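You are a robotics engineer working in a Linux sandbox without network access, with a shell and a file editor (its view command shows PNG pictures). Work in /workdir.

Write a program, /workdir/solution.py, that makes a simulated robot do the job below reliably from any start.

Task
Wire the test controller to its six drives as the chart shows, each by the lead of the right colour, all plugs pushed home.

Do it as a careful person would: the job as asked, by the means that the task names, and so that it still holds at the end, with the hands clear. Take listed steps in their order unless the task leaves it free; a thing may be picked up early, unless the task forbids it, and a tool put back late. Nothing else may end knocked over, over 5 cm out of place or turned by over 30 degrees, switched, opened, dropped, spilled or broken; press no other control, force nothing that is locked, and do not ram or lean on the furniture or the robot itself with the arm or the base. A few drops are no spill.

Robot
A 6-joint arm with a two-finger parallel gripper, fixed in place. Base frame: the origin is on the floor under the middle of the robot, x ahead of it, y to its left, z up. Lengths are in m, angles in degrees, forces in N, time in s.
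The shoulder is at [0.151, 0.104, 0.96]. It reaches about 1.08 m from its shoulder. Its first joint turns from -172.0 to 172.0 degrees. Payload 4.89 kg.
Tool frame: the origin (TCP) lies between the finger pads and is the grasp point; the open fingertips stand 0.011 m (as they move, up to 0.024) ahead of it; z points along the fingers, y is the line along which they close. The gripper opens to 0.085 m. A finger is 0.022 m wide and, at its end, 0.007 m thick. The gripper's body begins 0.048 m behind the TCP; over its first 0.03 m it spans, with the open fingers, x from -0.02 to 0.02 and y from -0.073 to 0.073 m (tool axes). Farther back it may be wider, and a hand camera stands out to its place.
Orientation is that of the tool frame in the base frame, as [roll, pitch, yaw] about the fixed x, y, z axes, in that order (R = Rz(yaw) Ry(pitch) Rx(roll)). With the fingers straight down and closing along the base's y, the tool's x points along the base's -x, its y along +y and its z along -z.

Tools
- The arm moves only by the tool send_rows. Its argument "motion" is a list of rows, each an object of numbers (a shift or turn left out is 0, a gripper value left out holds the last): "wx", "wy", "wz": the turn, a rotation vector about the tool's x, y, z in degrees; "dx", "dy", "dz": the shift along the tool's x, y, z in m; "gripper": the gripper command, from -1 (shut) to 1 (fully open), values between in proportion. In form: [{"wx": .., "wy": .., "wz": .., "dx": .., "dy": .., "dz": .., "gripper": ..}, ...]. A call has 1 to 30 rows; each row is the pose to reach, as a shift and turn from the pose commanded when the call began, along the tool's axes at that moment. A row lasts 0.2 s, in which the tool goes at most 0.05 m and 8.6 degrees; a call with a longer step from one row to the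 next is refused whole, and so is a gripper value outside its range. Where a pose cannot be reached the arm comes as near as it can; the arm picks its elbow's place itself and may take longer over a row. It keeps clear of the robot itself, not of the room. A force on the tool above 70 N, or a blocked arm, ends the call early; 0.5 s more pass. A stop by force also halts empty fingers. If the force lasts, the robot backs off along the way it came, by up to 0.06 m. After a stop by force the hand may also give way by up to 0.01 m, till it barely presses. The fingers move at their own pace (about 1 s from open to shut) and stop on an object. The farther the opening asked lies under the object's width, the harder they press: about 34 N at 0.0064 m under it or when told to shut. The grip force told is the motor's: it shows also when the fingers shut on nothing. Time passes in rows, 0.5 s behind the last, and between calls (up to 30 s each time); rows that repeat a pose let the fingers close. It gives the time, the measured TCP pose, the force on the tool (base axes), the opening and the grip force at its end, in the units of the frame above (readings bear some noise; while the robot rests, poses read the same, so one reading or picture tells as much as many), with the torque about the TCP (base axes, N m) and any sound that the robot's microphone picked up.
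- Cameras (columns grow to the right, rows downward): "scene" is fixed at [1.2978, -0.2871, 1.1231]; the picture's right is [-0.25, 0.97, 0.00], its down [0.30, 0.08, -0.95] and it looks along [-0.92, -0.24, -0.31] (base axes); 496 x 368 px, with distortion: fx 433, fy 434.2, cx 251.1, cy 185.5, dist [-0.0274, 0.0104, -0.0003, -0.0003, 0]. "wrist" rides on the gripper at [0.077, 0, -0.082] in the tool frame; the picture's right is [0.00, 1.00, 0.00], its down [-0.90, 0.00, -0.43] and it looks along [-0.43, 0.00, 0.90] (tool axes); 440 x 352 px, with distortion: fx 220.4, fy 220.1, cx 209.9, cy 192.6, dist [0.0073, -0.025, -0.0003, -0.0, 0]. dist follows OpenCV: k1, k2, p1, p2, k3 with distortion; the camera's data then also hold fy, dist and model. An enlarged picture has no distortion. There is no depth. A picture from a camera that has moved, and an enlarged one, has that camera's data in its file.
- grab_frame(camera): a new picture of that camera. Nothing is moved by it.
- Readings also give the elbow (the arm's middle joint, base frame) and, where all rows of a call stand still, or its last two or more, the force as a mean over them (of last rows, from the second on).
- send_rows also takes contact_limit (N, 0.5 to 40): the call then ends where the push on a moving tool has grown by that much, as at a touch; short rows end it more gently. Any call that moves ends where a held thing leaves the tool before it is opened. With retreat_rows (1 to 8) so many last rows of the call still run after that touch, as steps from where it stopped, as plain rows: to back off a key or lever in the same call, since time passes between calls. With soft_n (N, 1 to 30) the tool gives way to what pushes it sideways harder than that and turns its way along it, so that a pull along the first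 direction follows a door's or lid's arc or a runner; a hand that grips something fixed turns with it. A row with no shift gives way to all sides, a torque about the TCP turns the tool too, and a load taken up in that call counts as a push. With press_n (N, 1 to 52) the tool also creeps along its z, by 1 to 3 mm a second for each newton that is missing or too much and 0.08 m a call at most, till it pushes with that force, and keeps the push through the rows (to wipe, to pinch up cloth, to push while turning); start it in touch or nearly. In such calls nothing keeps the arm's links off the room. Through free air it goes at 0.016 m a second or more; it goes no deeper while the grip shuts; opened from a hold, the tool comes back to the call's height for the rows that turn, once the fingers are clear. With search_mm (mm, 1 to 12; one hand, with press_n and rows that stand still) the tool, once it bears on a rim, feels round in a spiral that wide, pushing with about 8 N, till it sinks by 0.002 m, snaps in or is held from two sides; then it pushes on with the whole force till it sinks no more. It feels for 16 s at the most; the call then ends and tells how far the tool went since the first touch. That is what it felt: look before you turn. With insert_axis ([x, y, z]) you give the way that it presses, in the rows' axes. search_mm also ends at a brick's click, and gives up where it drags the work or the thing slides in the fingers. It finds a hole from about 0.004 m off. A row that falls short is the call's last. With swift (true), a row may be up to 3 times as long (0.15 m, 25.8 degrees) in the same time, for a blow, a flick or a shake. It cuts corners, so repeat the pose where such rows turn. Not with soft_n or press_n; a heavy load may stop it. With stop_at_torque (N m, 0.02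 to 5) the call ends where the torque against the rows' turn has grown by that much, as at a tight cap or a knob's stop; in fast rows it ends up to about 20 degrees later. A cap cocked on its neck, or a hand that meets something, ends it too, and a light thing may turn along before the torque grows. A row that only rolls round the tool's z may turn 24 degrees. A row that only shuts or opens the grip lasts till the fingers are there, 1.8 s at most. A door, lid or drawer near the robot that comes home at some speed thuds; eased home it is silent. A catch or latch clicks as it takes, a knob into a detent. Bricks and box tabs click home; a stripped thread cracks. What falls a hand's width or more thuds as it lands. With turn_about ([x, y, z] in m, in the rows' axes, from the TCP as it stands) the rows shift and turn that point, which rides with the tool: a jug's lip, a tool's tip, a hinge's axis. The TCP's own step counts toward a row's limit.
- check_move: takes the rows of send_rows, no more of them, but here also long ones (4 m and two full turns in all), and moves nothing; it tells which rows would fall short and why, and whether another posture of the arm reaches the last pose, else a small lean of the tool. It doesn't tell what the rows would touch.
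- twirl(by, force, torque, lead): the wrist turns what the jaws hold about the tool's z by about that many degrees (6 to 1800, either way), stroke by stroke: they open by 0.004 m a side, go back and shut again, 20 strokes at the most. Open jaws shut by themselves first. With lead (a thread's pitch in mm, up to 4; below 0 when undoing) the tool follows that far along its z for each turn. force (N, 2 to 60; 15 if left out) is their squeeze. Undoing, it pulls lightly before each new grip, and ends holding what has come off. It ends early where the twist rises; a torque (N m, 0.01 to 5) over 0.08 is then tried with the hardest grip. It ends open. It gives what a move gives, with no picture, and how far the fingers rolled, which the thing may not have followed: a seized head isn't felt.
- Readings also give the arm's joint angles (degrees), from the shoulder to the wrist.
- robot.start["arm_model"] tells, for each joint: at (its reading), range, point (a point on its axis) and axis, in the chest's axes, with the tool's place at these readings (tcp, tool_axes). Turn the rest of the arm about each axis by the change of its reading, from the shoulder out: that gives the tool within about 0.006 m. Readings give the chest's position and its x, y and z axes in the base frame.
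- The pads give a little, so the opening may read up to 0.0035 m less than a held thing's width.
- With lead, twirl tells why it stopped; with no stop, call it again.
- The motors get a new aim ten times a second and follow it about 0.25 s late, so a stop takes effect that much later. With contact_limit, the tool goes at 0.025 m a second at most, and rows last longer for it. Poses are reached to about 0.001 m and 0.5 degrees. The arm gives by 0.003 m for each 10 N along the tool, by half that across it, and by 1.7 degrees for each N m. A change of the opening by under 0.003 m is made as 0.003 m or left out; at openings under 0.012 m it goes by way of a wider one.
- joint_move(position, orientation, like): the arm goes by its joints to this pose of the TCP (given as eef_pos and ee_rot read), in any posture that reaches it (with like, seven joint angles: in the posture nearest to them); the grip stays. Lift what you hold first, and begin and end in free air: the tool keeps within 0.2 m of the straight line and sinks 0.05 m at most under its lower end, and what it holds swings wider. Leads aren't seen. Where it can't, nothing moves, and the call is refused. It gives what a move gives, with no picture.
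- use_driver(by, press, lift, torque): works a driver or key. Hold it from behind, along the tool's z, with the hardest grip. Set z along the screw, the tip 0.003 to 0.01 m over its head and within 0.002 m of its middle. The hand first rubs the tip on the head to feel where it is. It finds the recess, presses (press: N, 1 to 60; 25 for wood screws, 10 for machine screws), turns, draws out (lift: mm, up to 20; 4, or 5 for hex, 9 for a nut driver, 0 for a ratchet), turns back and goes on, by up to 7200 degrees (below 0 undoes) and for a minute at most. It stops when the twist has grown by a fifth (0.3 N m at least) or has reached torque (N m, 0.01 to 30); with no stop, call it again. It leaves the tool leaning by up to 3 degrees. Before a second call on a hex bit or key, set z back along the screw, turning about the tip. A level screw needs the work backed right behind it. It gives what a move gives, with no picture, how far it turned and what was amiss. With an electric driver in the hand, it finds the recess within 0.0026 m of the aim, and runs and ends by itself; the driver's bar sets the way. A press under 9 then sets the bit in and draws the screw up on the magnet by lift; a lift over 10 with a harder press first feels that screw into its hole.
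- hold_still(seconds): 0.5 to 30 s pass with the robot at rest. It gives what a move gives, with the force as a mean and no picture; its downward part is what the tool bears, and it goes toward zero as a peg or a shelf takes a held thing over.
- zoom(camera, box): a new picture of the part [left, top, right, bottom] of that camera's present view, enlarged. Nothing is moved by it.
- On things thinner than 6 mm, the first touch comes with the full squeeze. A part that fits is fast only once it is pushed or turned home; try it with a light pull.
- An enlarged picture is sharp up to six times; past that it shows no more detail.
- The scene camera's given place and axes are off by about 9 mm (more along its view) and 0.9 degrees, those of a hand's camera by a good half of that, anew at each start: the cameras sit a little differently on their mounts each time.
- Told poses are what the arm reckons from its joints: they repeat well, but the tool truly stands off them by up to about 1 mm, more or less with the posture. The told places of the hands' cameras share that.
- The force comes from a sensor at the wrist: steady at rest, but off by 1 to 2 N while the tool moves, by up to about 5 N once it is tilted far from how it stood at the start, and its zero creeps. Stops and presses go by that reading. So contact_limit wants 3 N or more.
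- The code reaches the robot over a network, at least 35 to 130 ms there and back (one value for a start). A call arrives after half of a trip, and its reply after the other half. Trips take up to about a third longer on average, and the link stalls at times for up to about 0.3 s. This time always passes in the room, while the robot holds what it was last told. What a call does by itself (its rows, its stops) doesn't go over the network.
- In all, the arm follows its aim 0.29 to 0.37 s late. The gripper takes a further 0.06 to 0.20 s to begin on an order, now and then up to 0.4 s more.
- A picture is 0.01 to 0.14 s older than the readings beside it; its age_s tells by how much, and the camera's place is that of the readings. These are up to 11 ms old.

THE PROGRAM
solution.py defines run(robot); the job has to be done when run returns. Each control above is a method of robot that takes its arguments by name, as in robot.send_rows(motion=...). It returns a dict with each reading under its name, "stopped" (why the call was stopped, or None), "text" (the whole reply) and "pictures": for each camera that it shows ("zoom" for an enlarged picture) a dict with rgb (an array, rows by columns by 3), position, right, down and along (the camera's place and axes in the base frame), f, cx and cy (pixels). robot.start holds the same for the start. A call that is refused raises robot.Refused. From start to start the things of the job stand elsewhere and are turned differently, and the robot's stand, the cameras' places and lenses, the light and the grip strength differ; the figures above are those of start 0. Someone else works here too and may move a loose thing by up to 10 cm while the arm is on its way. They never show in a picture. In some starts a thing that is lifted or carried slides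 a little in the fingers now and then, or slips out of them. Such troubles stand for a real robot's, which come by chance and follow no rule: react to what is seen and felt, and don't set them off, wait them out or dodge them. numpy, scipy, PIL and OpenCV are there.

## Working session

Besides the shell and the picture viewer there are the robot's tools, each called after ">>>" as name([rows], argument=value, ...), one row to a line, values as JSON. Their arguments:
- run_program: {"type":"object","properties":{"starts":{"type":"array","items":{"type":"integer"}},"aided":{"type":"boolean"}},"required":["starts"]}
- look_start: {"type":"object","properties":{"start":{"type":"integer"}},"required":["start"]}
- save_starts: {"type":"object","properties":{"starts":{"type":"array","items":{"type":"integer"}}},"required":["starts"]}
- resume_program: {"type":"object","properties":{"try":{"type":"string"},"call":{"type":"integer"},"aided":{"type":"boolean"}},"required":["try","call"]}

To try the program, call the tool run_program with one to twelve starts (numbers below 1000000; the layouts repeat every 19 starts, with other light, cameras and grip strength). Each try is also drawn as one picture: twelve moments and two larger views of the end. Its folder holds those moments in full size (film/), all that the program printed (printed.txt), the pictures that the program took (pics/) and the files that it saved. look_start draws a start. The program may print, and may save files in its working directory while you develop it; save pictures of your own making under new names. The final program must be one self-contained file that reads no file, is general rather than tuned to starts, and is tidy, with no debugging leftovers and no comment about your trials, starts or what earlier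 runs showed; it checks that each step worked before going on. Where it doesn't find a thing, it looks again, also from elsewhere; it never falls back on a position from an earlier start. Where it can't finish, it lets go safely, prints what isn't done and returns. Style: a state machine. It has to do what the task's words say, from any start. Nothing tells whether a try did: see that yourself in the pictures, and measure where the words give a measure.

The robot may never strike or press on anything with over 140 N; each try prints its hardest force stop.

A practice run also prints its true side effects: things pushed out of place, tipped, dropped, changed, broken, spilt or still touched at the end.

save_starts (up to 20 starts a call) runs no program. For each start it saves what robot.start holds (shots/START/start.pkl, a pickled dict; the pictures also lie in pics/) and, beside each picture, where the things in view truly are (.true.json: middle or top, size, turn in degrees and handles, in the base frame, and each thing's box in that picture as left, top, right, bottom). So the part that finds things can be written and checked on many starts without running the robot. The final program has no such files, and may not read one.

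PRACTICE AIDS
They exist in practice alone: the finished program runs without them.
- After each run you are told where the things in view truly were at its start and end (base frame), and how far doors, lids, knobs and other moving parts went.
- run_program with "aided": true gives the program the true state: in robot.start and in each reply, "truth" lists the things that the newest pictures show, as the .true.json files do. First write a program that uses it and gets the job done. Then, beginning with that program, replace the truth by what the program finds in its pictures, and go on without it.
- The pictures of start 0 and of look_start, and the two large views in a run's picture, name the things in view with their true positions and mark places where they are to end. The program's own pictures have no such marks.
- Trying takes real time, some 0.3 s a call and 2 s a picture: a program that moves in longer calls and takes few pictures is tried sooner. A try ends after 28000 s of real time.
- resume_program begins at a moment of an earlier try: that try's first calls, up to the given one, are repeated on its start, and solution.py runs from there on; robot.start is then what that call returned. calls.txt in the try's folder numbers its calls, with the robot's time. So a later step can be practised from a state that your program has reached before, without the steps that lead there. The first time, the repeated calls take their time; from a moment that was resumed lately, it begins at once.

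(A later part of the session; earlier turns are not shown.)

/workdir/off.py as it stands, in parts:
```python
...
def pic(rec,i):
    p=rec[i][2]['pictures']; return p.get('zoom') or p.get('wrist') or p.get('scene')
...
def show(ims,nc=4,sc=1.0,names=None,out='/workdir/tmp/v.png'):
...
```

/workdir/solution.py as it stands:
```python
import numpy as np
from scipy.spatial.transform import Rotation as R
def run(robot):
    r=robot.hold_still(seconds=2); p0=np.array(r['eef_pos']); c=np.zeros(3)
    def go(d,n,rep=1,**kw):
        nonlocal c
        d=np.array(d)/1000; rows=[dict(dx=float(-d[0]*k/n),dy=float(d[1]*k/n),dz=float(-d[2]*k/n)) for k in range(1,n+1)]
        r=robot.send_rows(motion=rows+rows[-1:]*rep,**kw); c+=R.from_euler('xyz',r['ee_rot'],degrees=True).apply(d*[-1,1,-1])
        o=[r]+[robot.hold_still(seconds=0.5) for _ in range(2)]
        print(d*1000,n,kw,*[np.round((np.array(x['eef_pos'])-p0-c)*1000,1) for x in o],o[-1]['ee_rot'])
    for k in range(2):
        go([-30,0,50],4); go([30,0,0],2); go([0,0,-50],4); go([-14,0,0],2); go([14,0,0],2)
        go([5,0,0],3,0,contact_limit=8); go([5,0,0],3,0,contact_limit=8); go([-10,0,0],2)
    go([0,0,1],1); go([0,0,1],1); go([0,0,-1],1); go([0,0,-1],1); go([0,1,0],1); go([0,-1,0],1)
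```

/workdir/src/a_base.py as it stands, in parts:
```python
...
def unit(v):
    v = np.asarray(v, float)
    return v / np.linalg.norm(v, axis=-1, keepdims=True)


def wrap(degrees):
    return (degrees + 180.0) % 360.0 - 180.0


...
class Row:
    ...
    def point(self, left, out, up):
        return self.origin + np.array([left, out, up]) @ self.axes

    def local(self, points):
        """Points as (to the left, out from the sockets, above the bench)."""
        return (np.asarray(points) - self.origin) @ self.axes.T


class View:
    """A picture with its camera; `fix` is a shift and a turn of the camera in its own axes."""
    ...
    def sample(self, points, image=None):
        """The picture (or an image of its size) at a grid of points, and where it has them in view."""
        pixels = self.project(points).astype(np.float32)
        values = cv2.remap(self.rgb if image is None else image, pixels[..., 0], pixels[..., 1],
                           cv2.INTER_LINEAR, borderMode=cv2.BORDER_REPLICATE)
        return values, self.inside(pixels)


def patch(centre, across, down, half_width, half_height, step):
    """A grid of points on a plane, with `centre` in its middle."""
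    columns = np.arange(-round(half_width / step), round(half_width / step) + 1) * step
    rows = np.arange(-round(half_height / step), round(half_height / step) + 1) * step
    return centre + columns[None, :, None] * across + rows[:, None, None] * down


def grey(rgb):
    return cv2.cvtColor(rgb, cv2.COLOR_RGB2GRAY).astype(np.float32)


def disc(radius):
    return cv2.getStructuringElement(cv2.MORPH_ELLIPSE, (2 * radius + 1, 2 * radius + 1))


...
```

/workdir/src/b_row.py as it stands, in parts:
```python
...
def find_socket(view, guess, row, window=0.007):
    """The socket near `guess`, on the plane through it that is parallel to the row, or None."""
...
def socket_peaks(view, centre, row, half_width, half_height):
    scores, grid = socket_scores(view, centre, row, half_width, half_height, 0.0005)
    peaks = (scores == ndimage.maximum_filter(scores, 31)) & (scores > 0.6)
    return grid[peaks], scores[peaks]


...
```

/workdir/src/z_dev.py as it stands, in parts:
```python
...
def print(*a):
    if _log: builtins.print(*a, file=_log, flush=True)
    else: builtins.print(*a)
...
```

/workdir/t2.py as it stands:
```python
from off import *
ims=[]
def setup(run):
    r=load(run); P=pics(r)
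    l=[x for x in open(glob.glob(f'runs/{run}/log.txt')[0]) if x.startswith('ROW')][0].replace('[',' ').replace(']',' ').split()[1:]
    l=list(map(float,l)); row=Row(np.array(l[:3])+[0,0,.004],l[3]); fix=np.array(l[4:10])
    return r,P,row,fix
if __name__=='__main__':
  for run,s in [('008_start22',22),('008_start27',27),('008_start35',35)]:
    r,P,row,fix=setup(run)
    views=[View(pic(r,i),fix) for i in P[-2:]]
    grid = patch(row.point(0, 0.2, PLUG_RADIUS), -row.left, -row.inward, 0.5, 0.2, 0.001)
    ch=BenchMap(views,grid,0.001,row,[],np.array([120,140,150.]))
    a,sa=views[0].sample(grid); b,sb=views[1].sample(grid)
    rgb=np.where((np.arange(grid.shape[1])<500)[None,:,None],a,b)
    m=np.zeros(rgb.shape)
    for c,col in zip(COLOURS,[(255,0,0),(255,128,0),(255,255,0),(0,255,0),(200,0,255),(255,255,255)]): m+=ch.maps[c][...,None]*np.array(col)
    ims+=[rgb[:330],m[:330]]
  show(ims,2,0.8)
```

View /workdir/tmp/v.png

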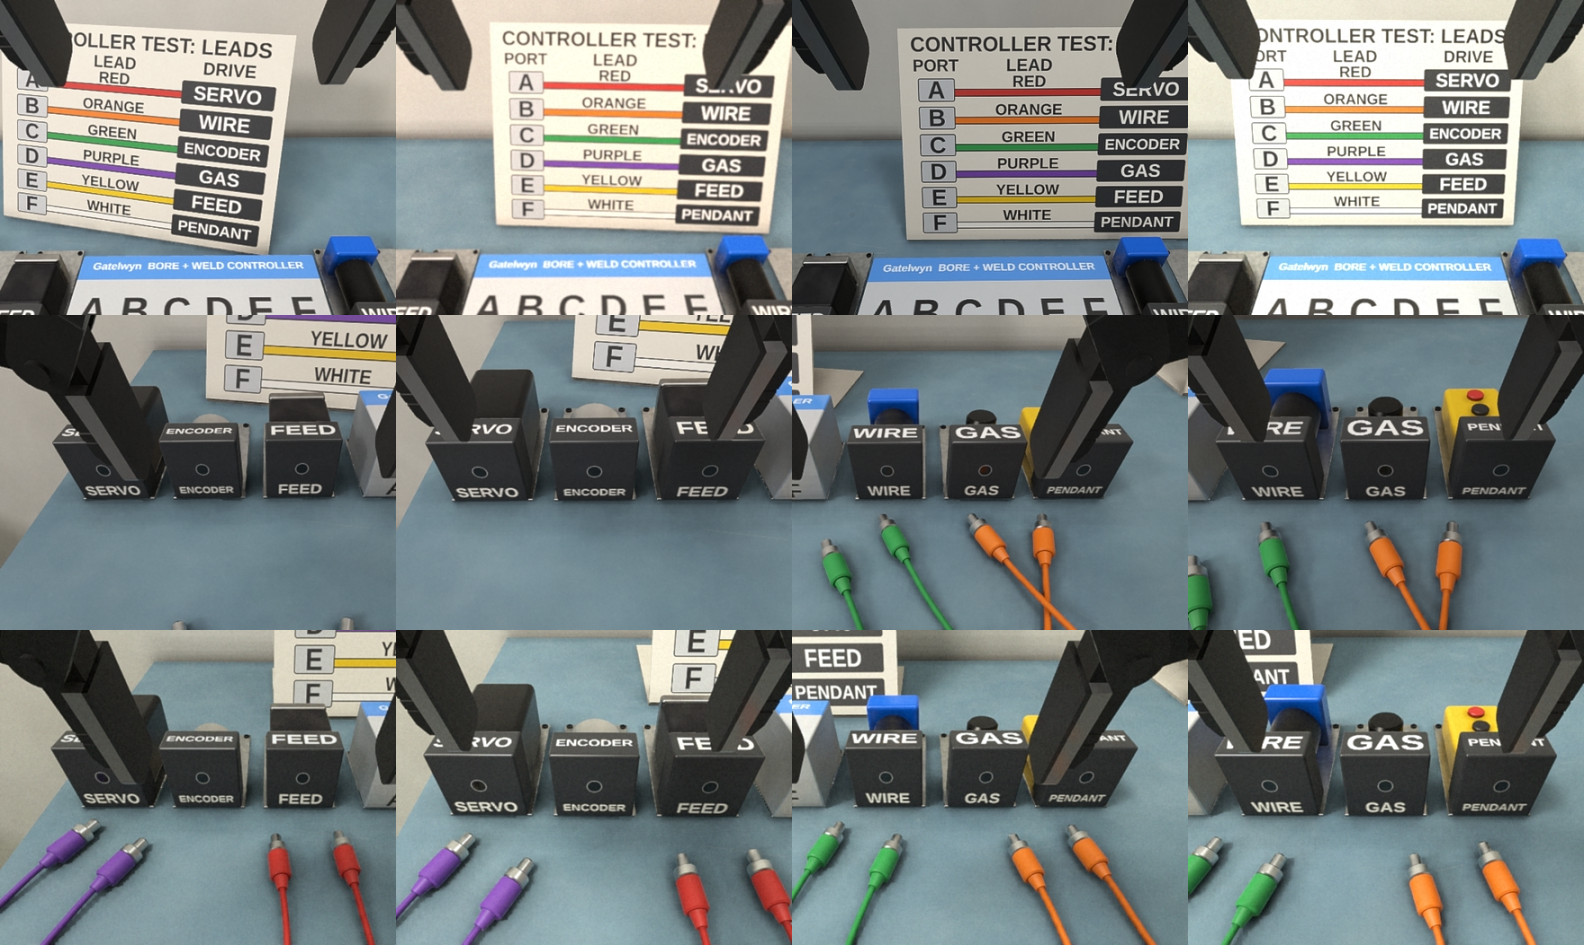

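```bash
cd /workdir && git init -q 2>/dev/null; git add src *.py *.sh >/dev/null 2>&1; git commit -qm wip >/dev/null 2>&1; mv src/e_plan.py src/e2_plan.py; mv src/e2_plan.py src/e_plan.py; cat > src/b_text.py <<'E'


# ------------------------------------------------------------- the chart and the drives' names

CHART_HUES = {"red": 0, "orange": 25, "yellow": 50, "green": 130, "purple": 275}


def word_shape(light):
    """Light lettering on a dark ground, cut out and scaled so that like words have a high dot product."""
    ground, peak = np.percentile(light, [30, 98])
    ink = np.clip((light - ground) / max(peak - ground, 1), 0, 1)
    labels, _ = ndimage.label(ink > 0.5)
    rim = np.r_[labels[0], labels[-1], labels[:, 0], labels[:, -1]]
    letters = (labels > 0) & ~np.isin(labels, rim) & (np.bincount(labels.ravel())[labels] > 10)
    if not letters.any():
        return np.zeros(16 * 80)
    left, top, width, height = cv2.boundingRect(np.uint8(letters))
    word = cv2.resize(np.float32(ink[top:top + height, left:left + width]), (80, 16), interpolation=cv2.INTER_AREA)
    word = cv2.GaussianBlur(word, (0, 0), 1.2)
    return unit((word - word.mean()).ravel() + 1e-9)


def find_drives(view, row, side):
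    """The sockets on one side of the controller, each with the name that is printed under it."""
    guesses, _ = socket_peaks(view, row.point(side * 0.3, 0, PORT_HEIGHT), row, 0.145, 0.004)
    places = [place for place in (find_socket(view, guess, row, 0.003) for guess in guesses) if place is not None]
    drives = []
    for place in sorted(places, key=lambda place: -place @ row.left):
        left = row.local(place)[0]
        name, _ = view.sample(patch(row.point(left, 0, 0.0115), -row.left, -UP, 0.0295, 0.0095, 0.0003))
        drives.append((row.point(left, 0, PORT_HEIGHT), word_shape(grey(name))))
    return drives


def chart_labels(rgb):
    """The corners of the chart's six dark labels, from the top down, or None."""
    brightest = cv2.GaussianBlur(rgb.max(axis=2), (0, 0), 0.7).astype(np.float32)
    paper = cv2.dilate(cv2.medianBlur(np.uint8(brightest), 7), disc(20))
    for share in (0.5, 0.42, 0.58, 0.35):
        dark = ndimage.binary_fill_holes(brightest < share * paper)
        solid = cv2.morphologyEx(np.uint8(dark), cv2.MORPH_OPEN, np.ones((9, 9), np.uint8))
        boxes = []
        for contour in cv2.findContours(solid, cv2.RETR_LIST, cv2.CHAIN_APPROX_NONE)[0]:
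            points = contour[:, 0].astype(np.float32)
            corners = points[[(points @ way).argmax() for way in ((-1, -1), (1, -1), (1, 1), (-1, 1))]]
            width, height = np.linalg.norm(corners[1] - corners[0]), np.linalg.norm(corners[3] - corners[0])
            if height > 8 and 2.2 < width / height < 6 and cv2.contourArea(corners) > 0.85 * cv2.contourArea(contour):
                boxes.append(corners)
        for box in boxes:
            width = np.linalg.norm(box[1] - box[0])
            column = sorted((other for other in boxes if np.all(np.abs(other - box)[:, 0] < 0.5 * width)),
                            key=lambda other: other[0, 1])
            steps = np.diff([other[:, 1].mean() for other in column])
            if len(column) == 6 and steps.max() < 1.5 * steps.min():
                return column
    return None


def read_chart(view):
    """For ports A to F: the colour of the chart's line and the name at its end; None if it can't be read."""
    rgb = np.ascontiguousarray(view.rgb[::-1, ::-1])
    labels = chart_labels(rgb)
    if labels is None:
        return None
    names, misfits = [], []
    for corners in labels:
        flatten = cv2.getPerspectiveTransform(corners, np.float32([(160, 0), (320, 0), (320, 48), (160, 48)]))
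        line = cv2.warpPerspective(rgb, flatten, (320, 48), borderMode=cv2.BORDER_REPLICATE)
        names.append(word_shape(grey(line[2:-2, 162:-2])))
        paper = np.percentile(line[:, 60:150].reshape(-1, 3), 85, axis=0)
        tints = np.float32(np.median(line[12:36, 90:150], axis=1) / paper)
        hues, saturations, _ = cv2.cvtColor(tints[None], cv2.COLOR_RGB2HSV)[0].T
        vivid = np.argsort(saturations)[-4]
        misfits.append([abs(wrap(hues[vivid] - CHART_HUES[colour])) / 25 + 10 * max(0.3 - saturations[vivid], 0)
                        if colour in CHART_HUES else 4 * saturations[vivid] for colour in COLOURS])
    lines, colours = linear_sum_assignment(misfits)
    if np.array(misfits)[lines, colours].max() > 1.3:
        return None
    return [COLOURS[index] for index in colours], names


def match_names(chart_names, drive_names):
    """For each of the chart's names, the drive that bears it; None if they don't match clearly."""
    likeness = np.array(chart_names) @ np.array(drive_names).T
    lines, drives = linear_sum_assignment(-likeness)
    clear = (likeness.argmax(axis=1) == drives) & (likeness[lines, drives] > 0.5)
    return drives if clear.sum() >= len(lines) - 1 else None
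E
cat > t10.py <<'E'
from t2 import *
ims=[]
for run in ['008_start22','008_start26','008_start27','008_start32','008_start35']:
    r,P,row,fix=setup(run)
    D=find_drives(View(pic(r,P[6]),fix),row,1)+find_drives(View(pic(r,P[8]),fix),row,-1)
    print(run,[round(float(row.local(p)[0]),4) for p,_ in D])
    ims+=[128+2000*w.reshape(16,80) for _,w in D]
    C=read_chart(View(pic(r,P[-3]),fix))
    if C: 
        print(C[0],match_names(C[1],[w for _,w in D])); print(np.round(np.array(C[1])@np.array([w for _,w in D]).T,2)); ims+=[128+2000*w.reshape(16,80) for w in C[1]]
show(ims,6,2)
E
python3 t10.py
```

```text
008_start22 [0.3702, 0.2853, 0.2004, -0.1998, -0.2846, -0.3694]
['red', 'orange', 'green', 'purple', 'yellow', 'white'] [0 3 1 4 2 5]
[[ 0.86 -0.08  0.15  0.07  0.1   0.05]
 [ 0.21 -0.02  0.14  0.97  0.05 -0.01]
 [-0.06  0.88  0.17 -0.02  0.12  0.01]
 [ 0.06  0.15  0.18  0.05  0.93 -0.05]
 [ 0.22  0.15  0.96  0.18  0.1  -0.02]
 [ 0.04  0.05  0.07 -0.02 -0.01  0.93]]
008_start26 [0.3705, 0.2855, 0.2004, -0.2005, -0.285, -0.3695]
008_start27 [0.3701, 0.2851, 0.2001, -0.2003, -0.285, -0.3696]
008_start32 [0.3703, 0.2849, 0.1996, -0.2001, -0.2846, -0.369]
['red', 'orange', 'green', 'purple', 'yellow', 'white'] [0 3 1 4 2 5]
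[[ 0.96 -0.09  0.17  0.19  0.1   0.06]
 [ 0.19  0.03  0.18  0.92  0.06  0.03]
 [-0.07  0.86  0.17 -0.08  0.15  0.02]
 [ 0.08  0.15  0.12  0.01  0.97 -0.04]
 [ 0.19  0.16  0.98  0.04  0.12 -0.01]
 [ 0.04  0.14 -0.02 -0.04 -0.    0.91]]
008_start35 [0.3696, 0.2848, 0.2001, -0.1999, -0.2848, -0.3697]
```

View /workdir/tmp/v.png

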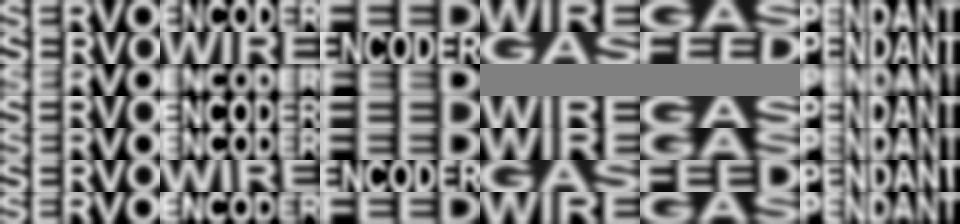

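```bash
cd /workdir && ls && wc -l src/*.py && cat build.sh && cat src/a_base.py src/b_row.py
```

```text
__pycache__
build.sh
exp1.py
hd.py
lg.py
lib0.py
mm.py
mont.py
off.py
ov.py
pics
runs
seg.sh
shots
solution.py
src
start0
t1.py
t10.py
t2.py
t3.py
t4.py
t5.py
t6.py
t7.py
t8.py
t9.py
tmp
  336 src/a_base.py
  119 src/b_row.py
   87 src/b_text.py
  216 src/c_plug.py
  220 src/d_bench.py
   72 src/e_plan.py
  413 src/f_job.py
   43 src/t_collect.py
   38 src/z_dev.py
 1544 total
cd /workdir; cat src/[a-s]_*.py src/z_dev.py > solution.py; python3 -m py_compile solution.py && wc -l solution.py
"""Wire the test controller to its six drives as the chart shows.

The hand camera finds the controller, is calibrated on its ports, and reads the chart and the
drives' names. Then, plug by plug, a state machine surveys the bench, picks a free plug, measures
it in the fingers, lines it up with its socket, pushes it home and tries it with a light pull.
"""
from dataclasses import dataclass
from itertools import permutations, product

import cv2
import numpy as np
from scipy import ndimage
from scipy.optimize import least_squares, linear_sum_assignment
from scipy.spatial.transform import Rotation

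UP = np.array([0.0, 0.0, 1.0])

# The equipment, in metres.
USUAL_BENCH_HEIGHT = 0.74   # only aims the first looks; the height is then measured
BOX_HEIGHT = 0.07
PORT_HEIGHT = 0.036
PORT_PITCH = 0.045
PORT_OFFSETS = PORT_PITCH * (2.5 - np.arange(6))
HOLE_RADIUS = 0.0049
RIM_RADIUS = 0.0058

# The hand.
FULL_OPENING = 0.085
FINGER_TIP = 0.0235         # how far the nearly shut fingertips stand ahead of the TCP
FINGER_HALF_WIDTH = 0.011
FINGER_THICKNESS = 0.007


# ---------------------------------------------------------------------------------- geometry

def unit(v):
    v = np.asarray(v, float)
    return v / np.linalg.norm(v, axis=-1, keepdims=True)


def wrap(degrees):
    return (degrees + 180.0) % 360.0 - 180.0


def turn(rotvec):
    return Rotation.from_rotvec(rotvec).as_matrix()


def level(heading):
    """The horizontal unit vector of a heading in degrees."""
    return np.array([np.cos(np.radians(heading)), np.sin(np.radians(heading)), 0.0])


def heading_of(v):
    return float(np.degrees(np.arctan2(v[1], v[0])))


def hand_axes(heading, pitch=0.0, roll=0.0):
    """Tool axes with the camera facing `heading`; pitch swings the fingers ahead, roll to the left."""
    ahead = level(heading)
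    upright = np.column_stack([-ahead, np.cross(UP, ahead), -UP])
    return upright @ turn([-np.radians(roll), 0, 0]) @ turn([0, -np.radians(pitch), 0])


def split_axes(axes):
    """Tool axes as a heading and the rotation vector that leans the upright hand."""
    hinge = np.cross(-UP, axes[:, 2])
    size = np.linalg.norm(hinge)
    lean = hinge / size * np.arctan2(size, -axes[2, 2]) if size > 1e-9 else np.zeros(3)
    return heading_of(-(turn(-lean) @ axes)[:, 0]), lean


@dataclass
class Row:
    """The plane of the sockets. Its origin is on the bench, under the middle of the ports."""
    origin: np.ndarray
    heading: float

    @property
    def inward(self):
        return level(self.heading)

    @property
    def left(self):
        return level(self.heading + 90.0)

    @property
    def axes(self):
        return np.array([self.left, -self.inward, UP])

    def point(self, left, out, up):
        return self.origin + np.array([left, out, up]) @ self.axes

    def local(self, points):
        """Points as (to the left, out from the sockets, above the bench)."""
        return (np.asarray(points) - self.origin) @ self.axes.T


class View:
    """A picture with its camera; `fix` is a shift and a turn of the camera in its own axes."""

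    def __init__(self, picture, fix=np.zeros(6)):
        self.rgb = np.asarray(picture["rgb"])
        self.told_place = np.array(picture["position"], float)
        told = np.column_stack([picture["right"], picture["down"], picture["along"]])
        self.told_axes = Rotation.from_matrix(told).as_matrix()
        self.focal = np.array([picture["f"], picture.get("fy", picture["f"])])
        self.centre = np.array([picture["cx"], picture["cy"]])
        self.dist = np.array(picture.get("dist", np.zeros(5)), float)
        self.correct(fix)

    def correct(self, fix):
        self.place = self.told_place + self.told_axes @ fix[:3]
        self.axes = self.told_axes @ turn(fix[3:])

    def project(self, points):
        local = (np.asarray(points) - self.place) @ self.axes
        depth = np.maximum(local[..., 2], 1e-3)
        x, y = local[..., 0] / depth, local[..., 1] / depth
        if self.dist.any():
            k1, k2, p1, p2, k3 = self.dist
            r2 = np.minimum(x * x + y * y, 2.0)
            gain = 1 + r2 * (k1 + r2 * (k2 + r2 * k3))
            x, y = (x * gain + 2 * p1 * x * y + p2 * (r2 + 2 * x * x),
                    y * gain + 2 * p2 * x * y + p1 * (r2 + 2 * y * y))
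        return np.stack([x, y], -1) * self.focal + self.centre

    def inside(self, pixels, margin=0.0):
        height, width = self.rgb.shape[:2]
        return np.all((pixels >= margin) & (pixels <= np.array([width, height]) - 1 - margin), axis=-1)

    def rays(self, pixels):
        pixels = np.asarray(pixels, float)
        flat = ((pixels - self.centre) / self.focal).reshape(-1, 1, 2)
        flat = cv2.undistortPoints(flat, np.eye(3), self.dist).reshape(pixels.shape)
        return unit(np.concatenate([flat, np.ones(pixels.shape[:-1] + (1,))], -1) @ self.axes.T)

    def on_plane(self, pixels, point, normal):
        rays = self.rays(pixels)
        return self.place + rays * ((point - self.place) @ normal / (rays @ normal))[..., None]

    def sample(self, points, image=None):
        """The picture (or an image of its size) at a grid of points, and where it has them in view."""
        pixels = self.project(points).astype(np.float32)
        values = cv2.remap(self.rgb if image is None else image, pixels[..., 0], pixels[..., 1],
                           cv2.INTER_LINEAR, borderMode=cv2.BORDER_REPLICATE)
        return values, self.inside(pixels)


def patch(centre, across, down, half_width, half_height, step):
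    """A grid of points on a plane, with `centre` in its middle."""
    columns = np.arange(-round(half_width / step), round(half_width / step) + 1) * step
    rows = np.arange(-round(half_height / step), round(half_height / step) + 1) * step
    return centre + columns[None, :, None] * across + rows[:, None, None] * down


def grey(rgb):
    return cv2.cvtColor(rgb, cv2.COLOR_RGB2GRAY).astype(np.float32)


def disc(radius):
    return cv2.getStructuringElement(cv2.MORPH_ELLIPSE, (2 * radius + 1, 2 * radius + 1))


# --------------------------------------------------------------------------------------- arm

class Trouble(Exception):
    """A step didn't work as it should."""


class Arm:
    """Motion in the base frame, reach, and the hand camera."""

    JOINTS = [0, 1, 3, 4, 5, 6]

    def __init__(self, robot):
        self.robot = robot
        self.sounds = []
        self.fix = np.zeros(6)
        self.note(robot.start)
        model = robot.start["arm_model"]
        chest, chest_axes = np.array(robot.start["chest position"]), np.array(robot.start["chest axes"])
        self.home = np.radians(model["at"])[self.JOINTS]
        self.limits = np.radians(model["range"])[self.JOINTS]
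        self.pivots = chest + np.array(model["point"])[self.JOINTS] @ chest_axes
        self.hinges = unit(np.array(model["axis"])[self.JOINTS] @ chest_axes)
        self.home_place, self.home_axes = self.place, self.axes
        self.wrist = robot.start["pictures"]["wrist"]
        first = View(self.wrist)
        self.mount_place = (first.told_place - self.place) @ self.axes
        self.mount_axes = self.axes.T @ first.told_axes

    def note(self, reply):
        self.reply = reply
        self.place = np.array(reply["eef_pos"], float)
        self.axes = Rotation.from_euler("xyz", reply["ee_rot"], degrees=True).as_matrix()
        self.joints = np.radians(reply["joint angles"])[self.JOINTS]
        self.force = np.array(reply.get("mean force", reply["ft_force"]), float)
        self.gap = float(reply["finger_gap"])
        self.sounds += [line for line in reply["text"].splitlines() if line.startswith("heard")]

    def heard(self, word):
        return any(word in line for line in self.sounds)

    def solve(self, place, axes):
        """Joint angles for a pose in the arm's present posture, or None if it has none."""
        joints = self.joints.copy()
        swing = np.radians(wrap(self.azimuth(place) - self.azimuth(self.place)))
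        joints[0] += swing
        joints[2] = np.clip(joints[2], 0.9, 2.0)
        joints[5] += swing - np.radians(wrap(split_axes(axes)[0] - split_axes(self.axes)[0]))
        for _ in range(30):
            rotation, shift, pivots, hinges = np.eye(3), np.zeros(3), [], []
            steps = turn(self.hinges * (joints - self.home)[:, None])
            for pivot, hinge, step in zip(self.pivots, self.hinges, steps):
                pivots.append(rotation @ pivot + shift)
                hinges.append(rotation @ hinge)
                rotation = rotation @ step
                shift = pivots[-1] - rotation @ pivot
            tcp = rotation @ self.home_place + shift
            twist = Rotation.from_matrix(axes @ (rotation @ self.home_axes).T).as_rotvec()
            error = np.r_[place - tcp, 0.3 * twist]
            if np.linalg.norm(error) < 5e-4:
                joints[5] = np.radians(wrap(np.degrees(joints[5])))
                return joints
            jacobian = np.vstack([np.cross(hinges, tcp - np.array(pivots)).T, 0.3 * np.array(hinges).T])
            change = np.linalg.solve(jacobian.T @ jacobian + 1e-4 * np.eye(6), jacobian.T @ error)
            joints += change * min(1.0, 0.5 / np.abs(change).max())
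            joints[2] = max(joints[2], 0.1)
        return None

    def reaches(self, place, axes):
        joints = self.solve(place, axes)
        if joints is None:
            return False
        spare = np.radians([2, 2, 14, 2, 2, 1.5])
        return bool(np.all((joints > self.limits[:, 0] + spare) & (joints < self.limits[:, 1] - 0.03)))

    def azimuth(self, place):
        return heading_of(place - self.pivots[0])

    def lean_to_reach(self, place, axes):
        """`axes`, leaned outward no more than it takes to reach `place`."""
        hinge = level(self.azimuth(place) - 97.0)
        for angle in range(0, 50, 4):
            leaned = turn(np.radians(angle) * hinge) @ axes
            if self.reaches(place, leaned):
                return leaned
        return axes

    def rows(self, motion, **options):
        self.note(self.robot.send_rows(motion=motion, **options))
        return self.reply["stopped"]

    def follow(self, poses, opening=None, **options):
        """Go through poses that are one row apart; tells why it stopped early, or None."""
        poses = list(poses)
        while poses:
            motion = []
            while poses and len(motion) < 30:
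                twist = Rotation.from_matrix(self.axes.T @ poses[0][1]).as_rotvec(degrees=True)
                if motion and np.linalg.norm(twist) > 150:
                    break
                shift = (poses.pop(0)[0] - self.place) @ self.axes
                row = dict(zip(("dx", "dy", "dz", "wx", "wy", "wz"), map(float, np.r_[shift, twist])))
                if opening is not None:
                    row["gripper"] = grip_command(opening)
                motion.append(row)
            stopped = self.rows(motion, **options)
            if stopped:
                return stopped
        return None

    def path(self, goals, step):
        """Rows through the goals, turning the hand the way that its last joint allows."""
        place, (heading, lean) = self.place, split_axes(self.axes)
        roll = np.degrees(self.joints[5])
        poses = []
        for goal, axes in goals:
            goal_heading, goal_lean = split_axes(axes)
            joints = self.solve(goal, axes)
            swing = wrap(self.azimuth(goal) - self.azimuth(place))
            spin = wrap(goal_heading - heading)
            goal_roll = wrap(roll + swing - spin) if joints is None else np.degrees(joints[5])
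            spin -= 360.0 * round((goal_roll - (roll + swing - spin)) / 360.0)
            angle = np.hypot(spin, np.degrees(np.linalg.norm(goal_lean - lean)))
            count = int(np.ceil(max(np.linalg.norm(goal - place) / step, angle / 7.0, 1.0)))
            for share in np.arange(1, count + 1) / count:
                poses.append((place + share * (goal - place),
                              turn(lean + share * (goal_lean - lean)) @ hand_axes(heading + share * spin)))
            place, heading, lean, roll = goal, goal_heading, goal_lean, goal_roll
        return poses

    def move(self, *goals, step=0.04, opening=None):
        """Move through (place, axes) goals in free air and check the arrival."""
        poses = self.path(goals, step)
        stopped = self.follow(poses + poses[-1:], opening)
        if stopped or np.linalg.norm(self.place - goals[-1][0]) > 0.006:
            raise Trouble(f"a move fell short ({stopped})")

    def feel(self, goal, limit, step=0.004, axes=None):
        """Move slowly toward `goal`; tells whether something pushed back by `limit` newtons."""
        poses = self.path([(goal, self.axes if axes is None else axes)], step)
        return self.follow(poses, contact_limit=limit) is not None

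    def grip(self, opening):
        self.rows([{"gripper": grip_command(opening)}])

    def rest(self, seconds=0.5):
        self.note(self.robot.hold_still(seconds=seconds))

    def camera_pose(self, camera_place, axes):
        """The hand's pose that puts its camera at a place."""
        return camera_place - axes @ self.mount_place, axes

    def look(self, at=None, zoom=1.0):
        """A picture of the hand camera, enlarged round the point `at` if one is given."""
        if at is None:
            return self.take(self.robot.grab_frame(camera="wrist")["pictures"]["wrist"])
        axes = self.axes @ self.mount_axes
        now = dict(self.wrist, position=self.place + self.axes @ self.mount_place,
                   right=axes[:, 0], down=axes[:, 1], along=axes[:, 2])
        full = np.array(self.wrist["rgb"].shape[1::-1], float)
        corner = np.clip(View(now, self.fix).project(at) - full / zoom / 2, 0, full - full / zoom)
        box = [int(v) for v in np.r_[corner, corner + full / zoom]]
        return self.take(self.robot.zoom(camera="wrist", box=box)["pictures"]["zoom"])

    def take(self, picture):
        view = View(picture, self.fix)
        self.axes = view.told_axes @ self.mount_axes.T
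        self.place = view.told_place - self.axes @ self.mount_place
        return view


def grip_command(opening):
    return float(np.clip(2 * opening / FULL_OPENING - 1, -1, 1))


# ------------------------------------------------------------------- controller and sockets

def busy_point(scene):
    """Roughly where the scene camera sees the reds and purples of the leads and the chart."""
    hsv = cv2.cvtColor(cv2.GaussianBlur(scene.rgb, (0, 0), 0.8), cv2.COLOR_RGB2HSV)
    vivid = (hsv[..., 1] > 110) & (hsv[..., 2] > 90) & ((hsv[..., 0] < 7) | (hsv[..., 0] > 125))
    pixels = np.argwhere(vivid)[:, ::-1]
    pixels = np.vstack([pixels, scene.centre])
    pixels = pixels[scene.rays(pixels)[:, 2] < -0.05]
    if not len(pixels):
        return None
    points = scene.on_plane(pixels, UP * (USUAL_BENCH_HEIGHT + 0.02), UP)
    points = points[np.linalg.norm(points[:, :2], axis=1) < 1.15]
    return np.median(points, axis=0) if len(points) else None


def controller_guesses(view, robot_place):
    """Rows that the blue stripes in a look from above suggest, the likeliest first."""
    step, top = 0.003, USUAL_BENCH_HEIGHT + BOX_HEIGHT
    middle = view.on_plane(view.centre, UP * top, UP)
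    grid = patch(middle, level(0), level(90), 0.6, 0.6, step)
    rgb, seen = view.sample(grid)
    rgb = rgb.astype(np.float32) + 10
    blueness = np.log(rgb[..., 2] / rgb[..., 0]) * (rgb[..., 2] > 90) * seen
    ridge = cv2.morphologyEx(cv2.morphologyEx(blueness, cv2.MORPH_CLOSE, disc(2)), cv2.MORPH_TOPHAT, disc(12))
    light = grey(rgb)
    guesses = []
    for threshold in (0.15, 0.25, 0.4, 0.55):
        labels, count = ndimage.label(cv2.morphologyEx(np.uint8(ridge > threshold), cv2.MORPH_OPEN, disc(2)))
        for index in range(1, count + 1):
            cells = np.argwhere(labels == index)
            if len(cells) < 200:
                continue
            centre = cells.mean(axis=0)
            spread, directions = np.linalg.eigh(np.cov(cells.T))
            width, length = np.sqrt(12 * spread) * step
            if not (0.18 < length < 0.38 and 0.015 < width < 0.06):
                continue
            stripe = grid[tuple(cells.T)].mean(axis=0)
            inward = directions[:, 0] * np.sign(directions[::-1, 0] @ (stripe - robot_place)[:2])
            lettering = np.clip(np.round(cells - inward * 0.04 / step).astype(int), 0, len(light) - 1)
            if np.median(light[tuple(lettering.T)]) < np.median(light[tuple(cells.T)]):
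                continue
            heading = heading_of(inward[::-1])
            origin = stripe - 0.07 * level(heading) - BOX_HEIGHT * UP
            guesses.append((abs(length - 0.275) + abs(width - 0.035), Row(origin, heading)))
    return [row for _, row in sorted(guesses, key=lambda guess: guess[0])]


def socket_scores(view, centre, row, half_width, half_height, step):
    """How well a dark hole in a light rim fits at each point of a piece of the sockets' plane."""
    reach = round(RIM_RADIUS / step) + 1
    radius = np.hypot(*np.mgrid[-reach:reach + 1, -reach:reach + 1]) * step
    rim = np.clip((radius - HOLE_RADIUS) / step + 0.5, 0, 1).astype(np.float32)
    used = np.float32(radius <= RIM_RADIUS)
    grid = patch(centre, row.left, -UP, half_width + reach * step, half_height + reach * step, step)
    rgb, seen = view.sample(grid)
    light = np.sqrt(grey(rgb) + 4)
    template = (rim - np.average(rim, weights=used)) * used
    mean = cv2.filter2D(light, -1, used / used.sum())
    variance = np.maximum(cv2.filter2D(light * light, -1, used / used.sum()) - mean * mean, 0.02)
    scores = cv2.filter2D(light, -1, template) / np.sqrt(variance * used.sum() * (template ** 2).sum())
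    scores *= cv2.erode(np.uint8(seen), disc(reach))
    return scores[reach:-reach, reach:-reach], grid[reach:-reach, reach:-reach]


def find_socket(view, guess, row, window=0.007):
    """The socket near `guess`, on the plane through it that is parallel to the row, or None."""
    step = 0.0002
    scores, grid = socket_scores(view, guess, row, window, window, step)
    i, j = np.unravel_index(scores.argmax(), scores.shape)
    if scores[i, j] < 0.55 or min(i, j) == 0 or max(i, j) == len(scores) - 1:
        return None

    def vertex(before, peak, after):
        return 0.5 * (before - after) / min(before - 2 * peak + after, -1e-9)

    return grid[i, j] + step * (vertex(*scores[i, j - 1:j + 2]) * row.left - vertex(*scores[i - 1:i + 2, j]) * UP)


def socket_peaks(view, centre, row, half_width, half_height):
    scores, grid = socket_scores(view, centre, row, half_width, half_height, 0.0005)
    peaks = (scores == ndimage.maximum_filter(scores, 31)) & (scores > 0.6)
    return grid[peaks], scores[peaks]


def find_ports(view, row):
    """Pixels of the six evenly spaced ports, from left to right, or None."""
    points, scores = socket_peaks(view, row.point(0, 0, PORT_HEIGHT), row, 0.3, 0.04)
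    best, best_score = None, 0.0
    for first in points:
        for last in points:
            if 4 * PORT_PITCH < (first - last) @ row.left < 6 * PORT_PITCH:
                misses = np.linalg.norm(np.linspace(first, last, 6)[:, None] - points, axis=2)
                nearest = misses.argmin(axis=1)
                if misses.min(axis=1).max() < 0.006 and scores[nearest].sum() > best_score:
                    best, best_score = points[nearest], scores[nearest].sum()
    return None if best is None else view.project(best)


def fit_row(sightings, row):
    """The row and the camera's correction that best explain (view, port, pixel) sightings."""
    def unpack(values):
        return Row(row.origin + values[:3], row.heading + np.degrees(values[3])), values[4:]

    def misses(values):
        trial, fix = unpack(values)
        errors = [fix[:3] / 0.005 * 0.25, fix[3:] / 0.009 * 0.25]
        for view, ports, pixels in sightings:
            view.correct(fix)
            points = trial.point(0, 0, PORT_HEIGHT) + PORT_OFFSETS[ports, None] * trial.left
            errors.append(((view.project(points) - pixels) * 220.0 / view.focal).ravel())
        return np.concatenate(errors)

    result = least_squares(misses, np.zeros(10), loss="soft_l1", f_scale=0.5, x_scale=0.01)
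    error = float(np.sqrt(np.mean(misses(result.x)[6:] ** 2)))
    return (*unpack(result.x), error)
```

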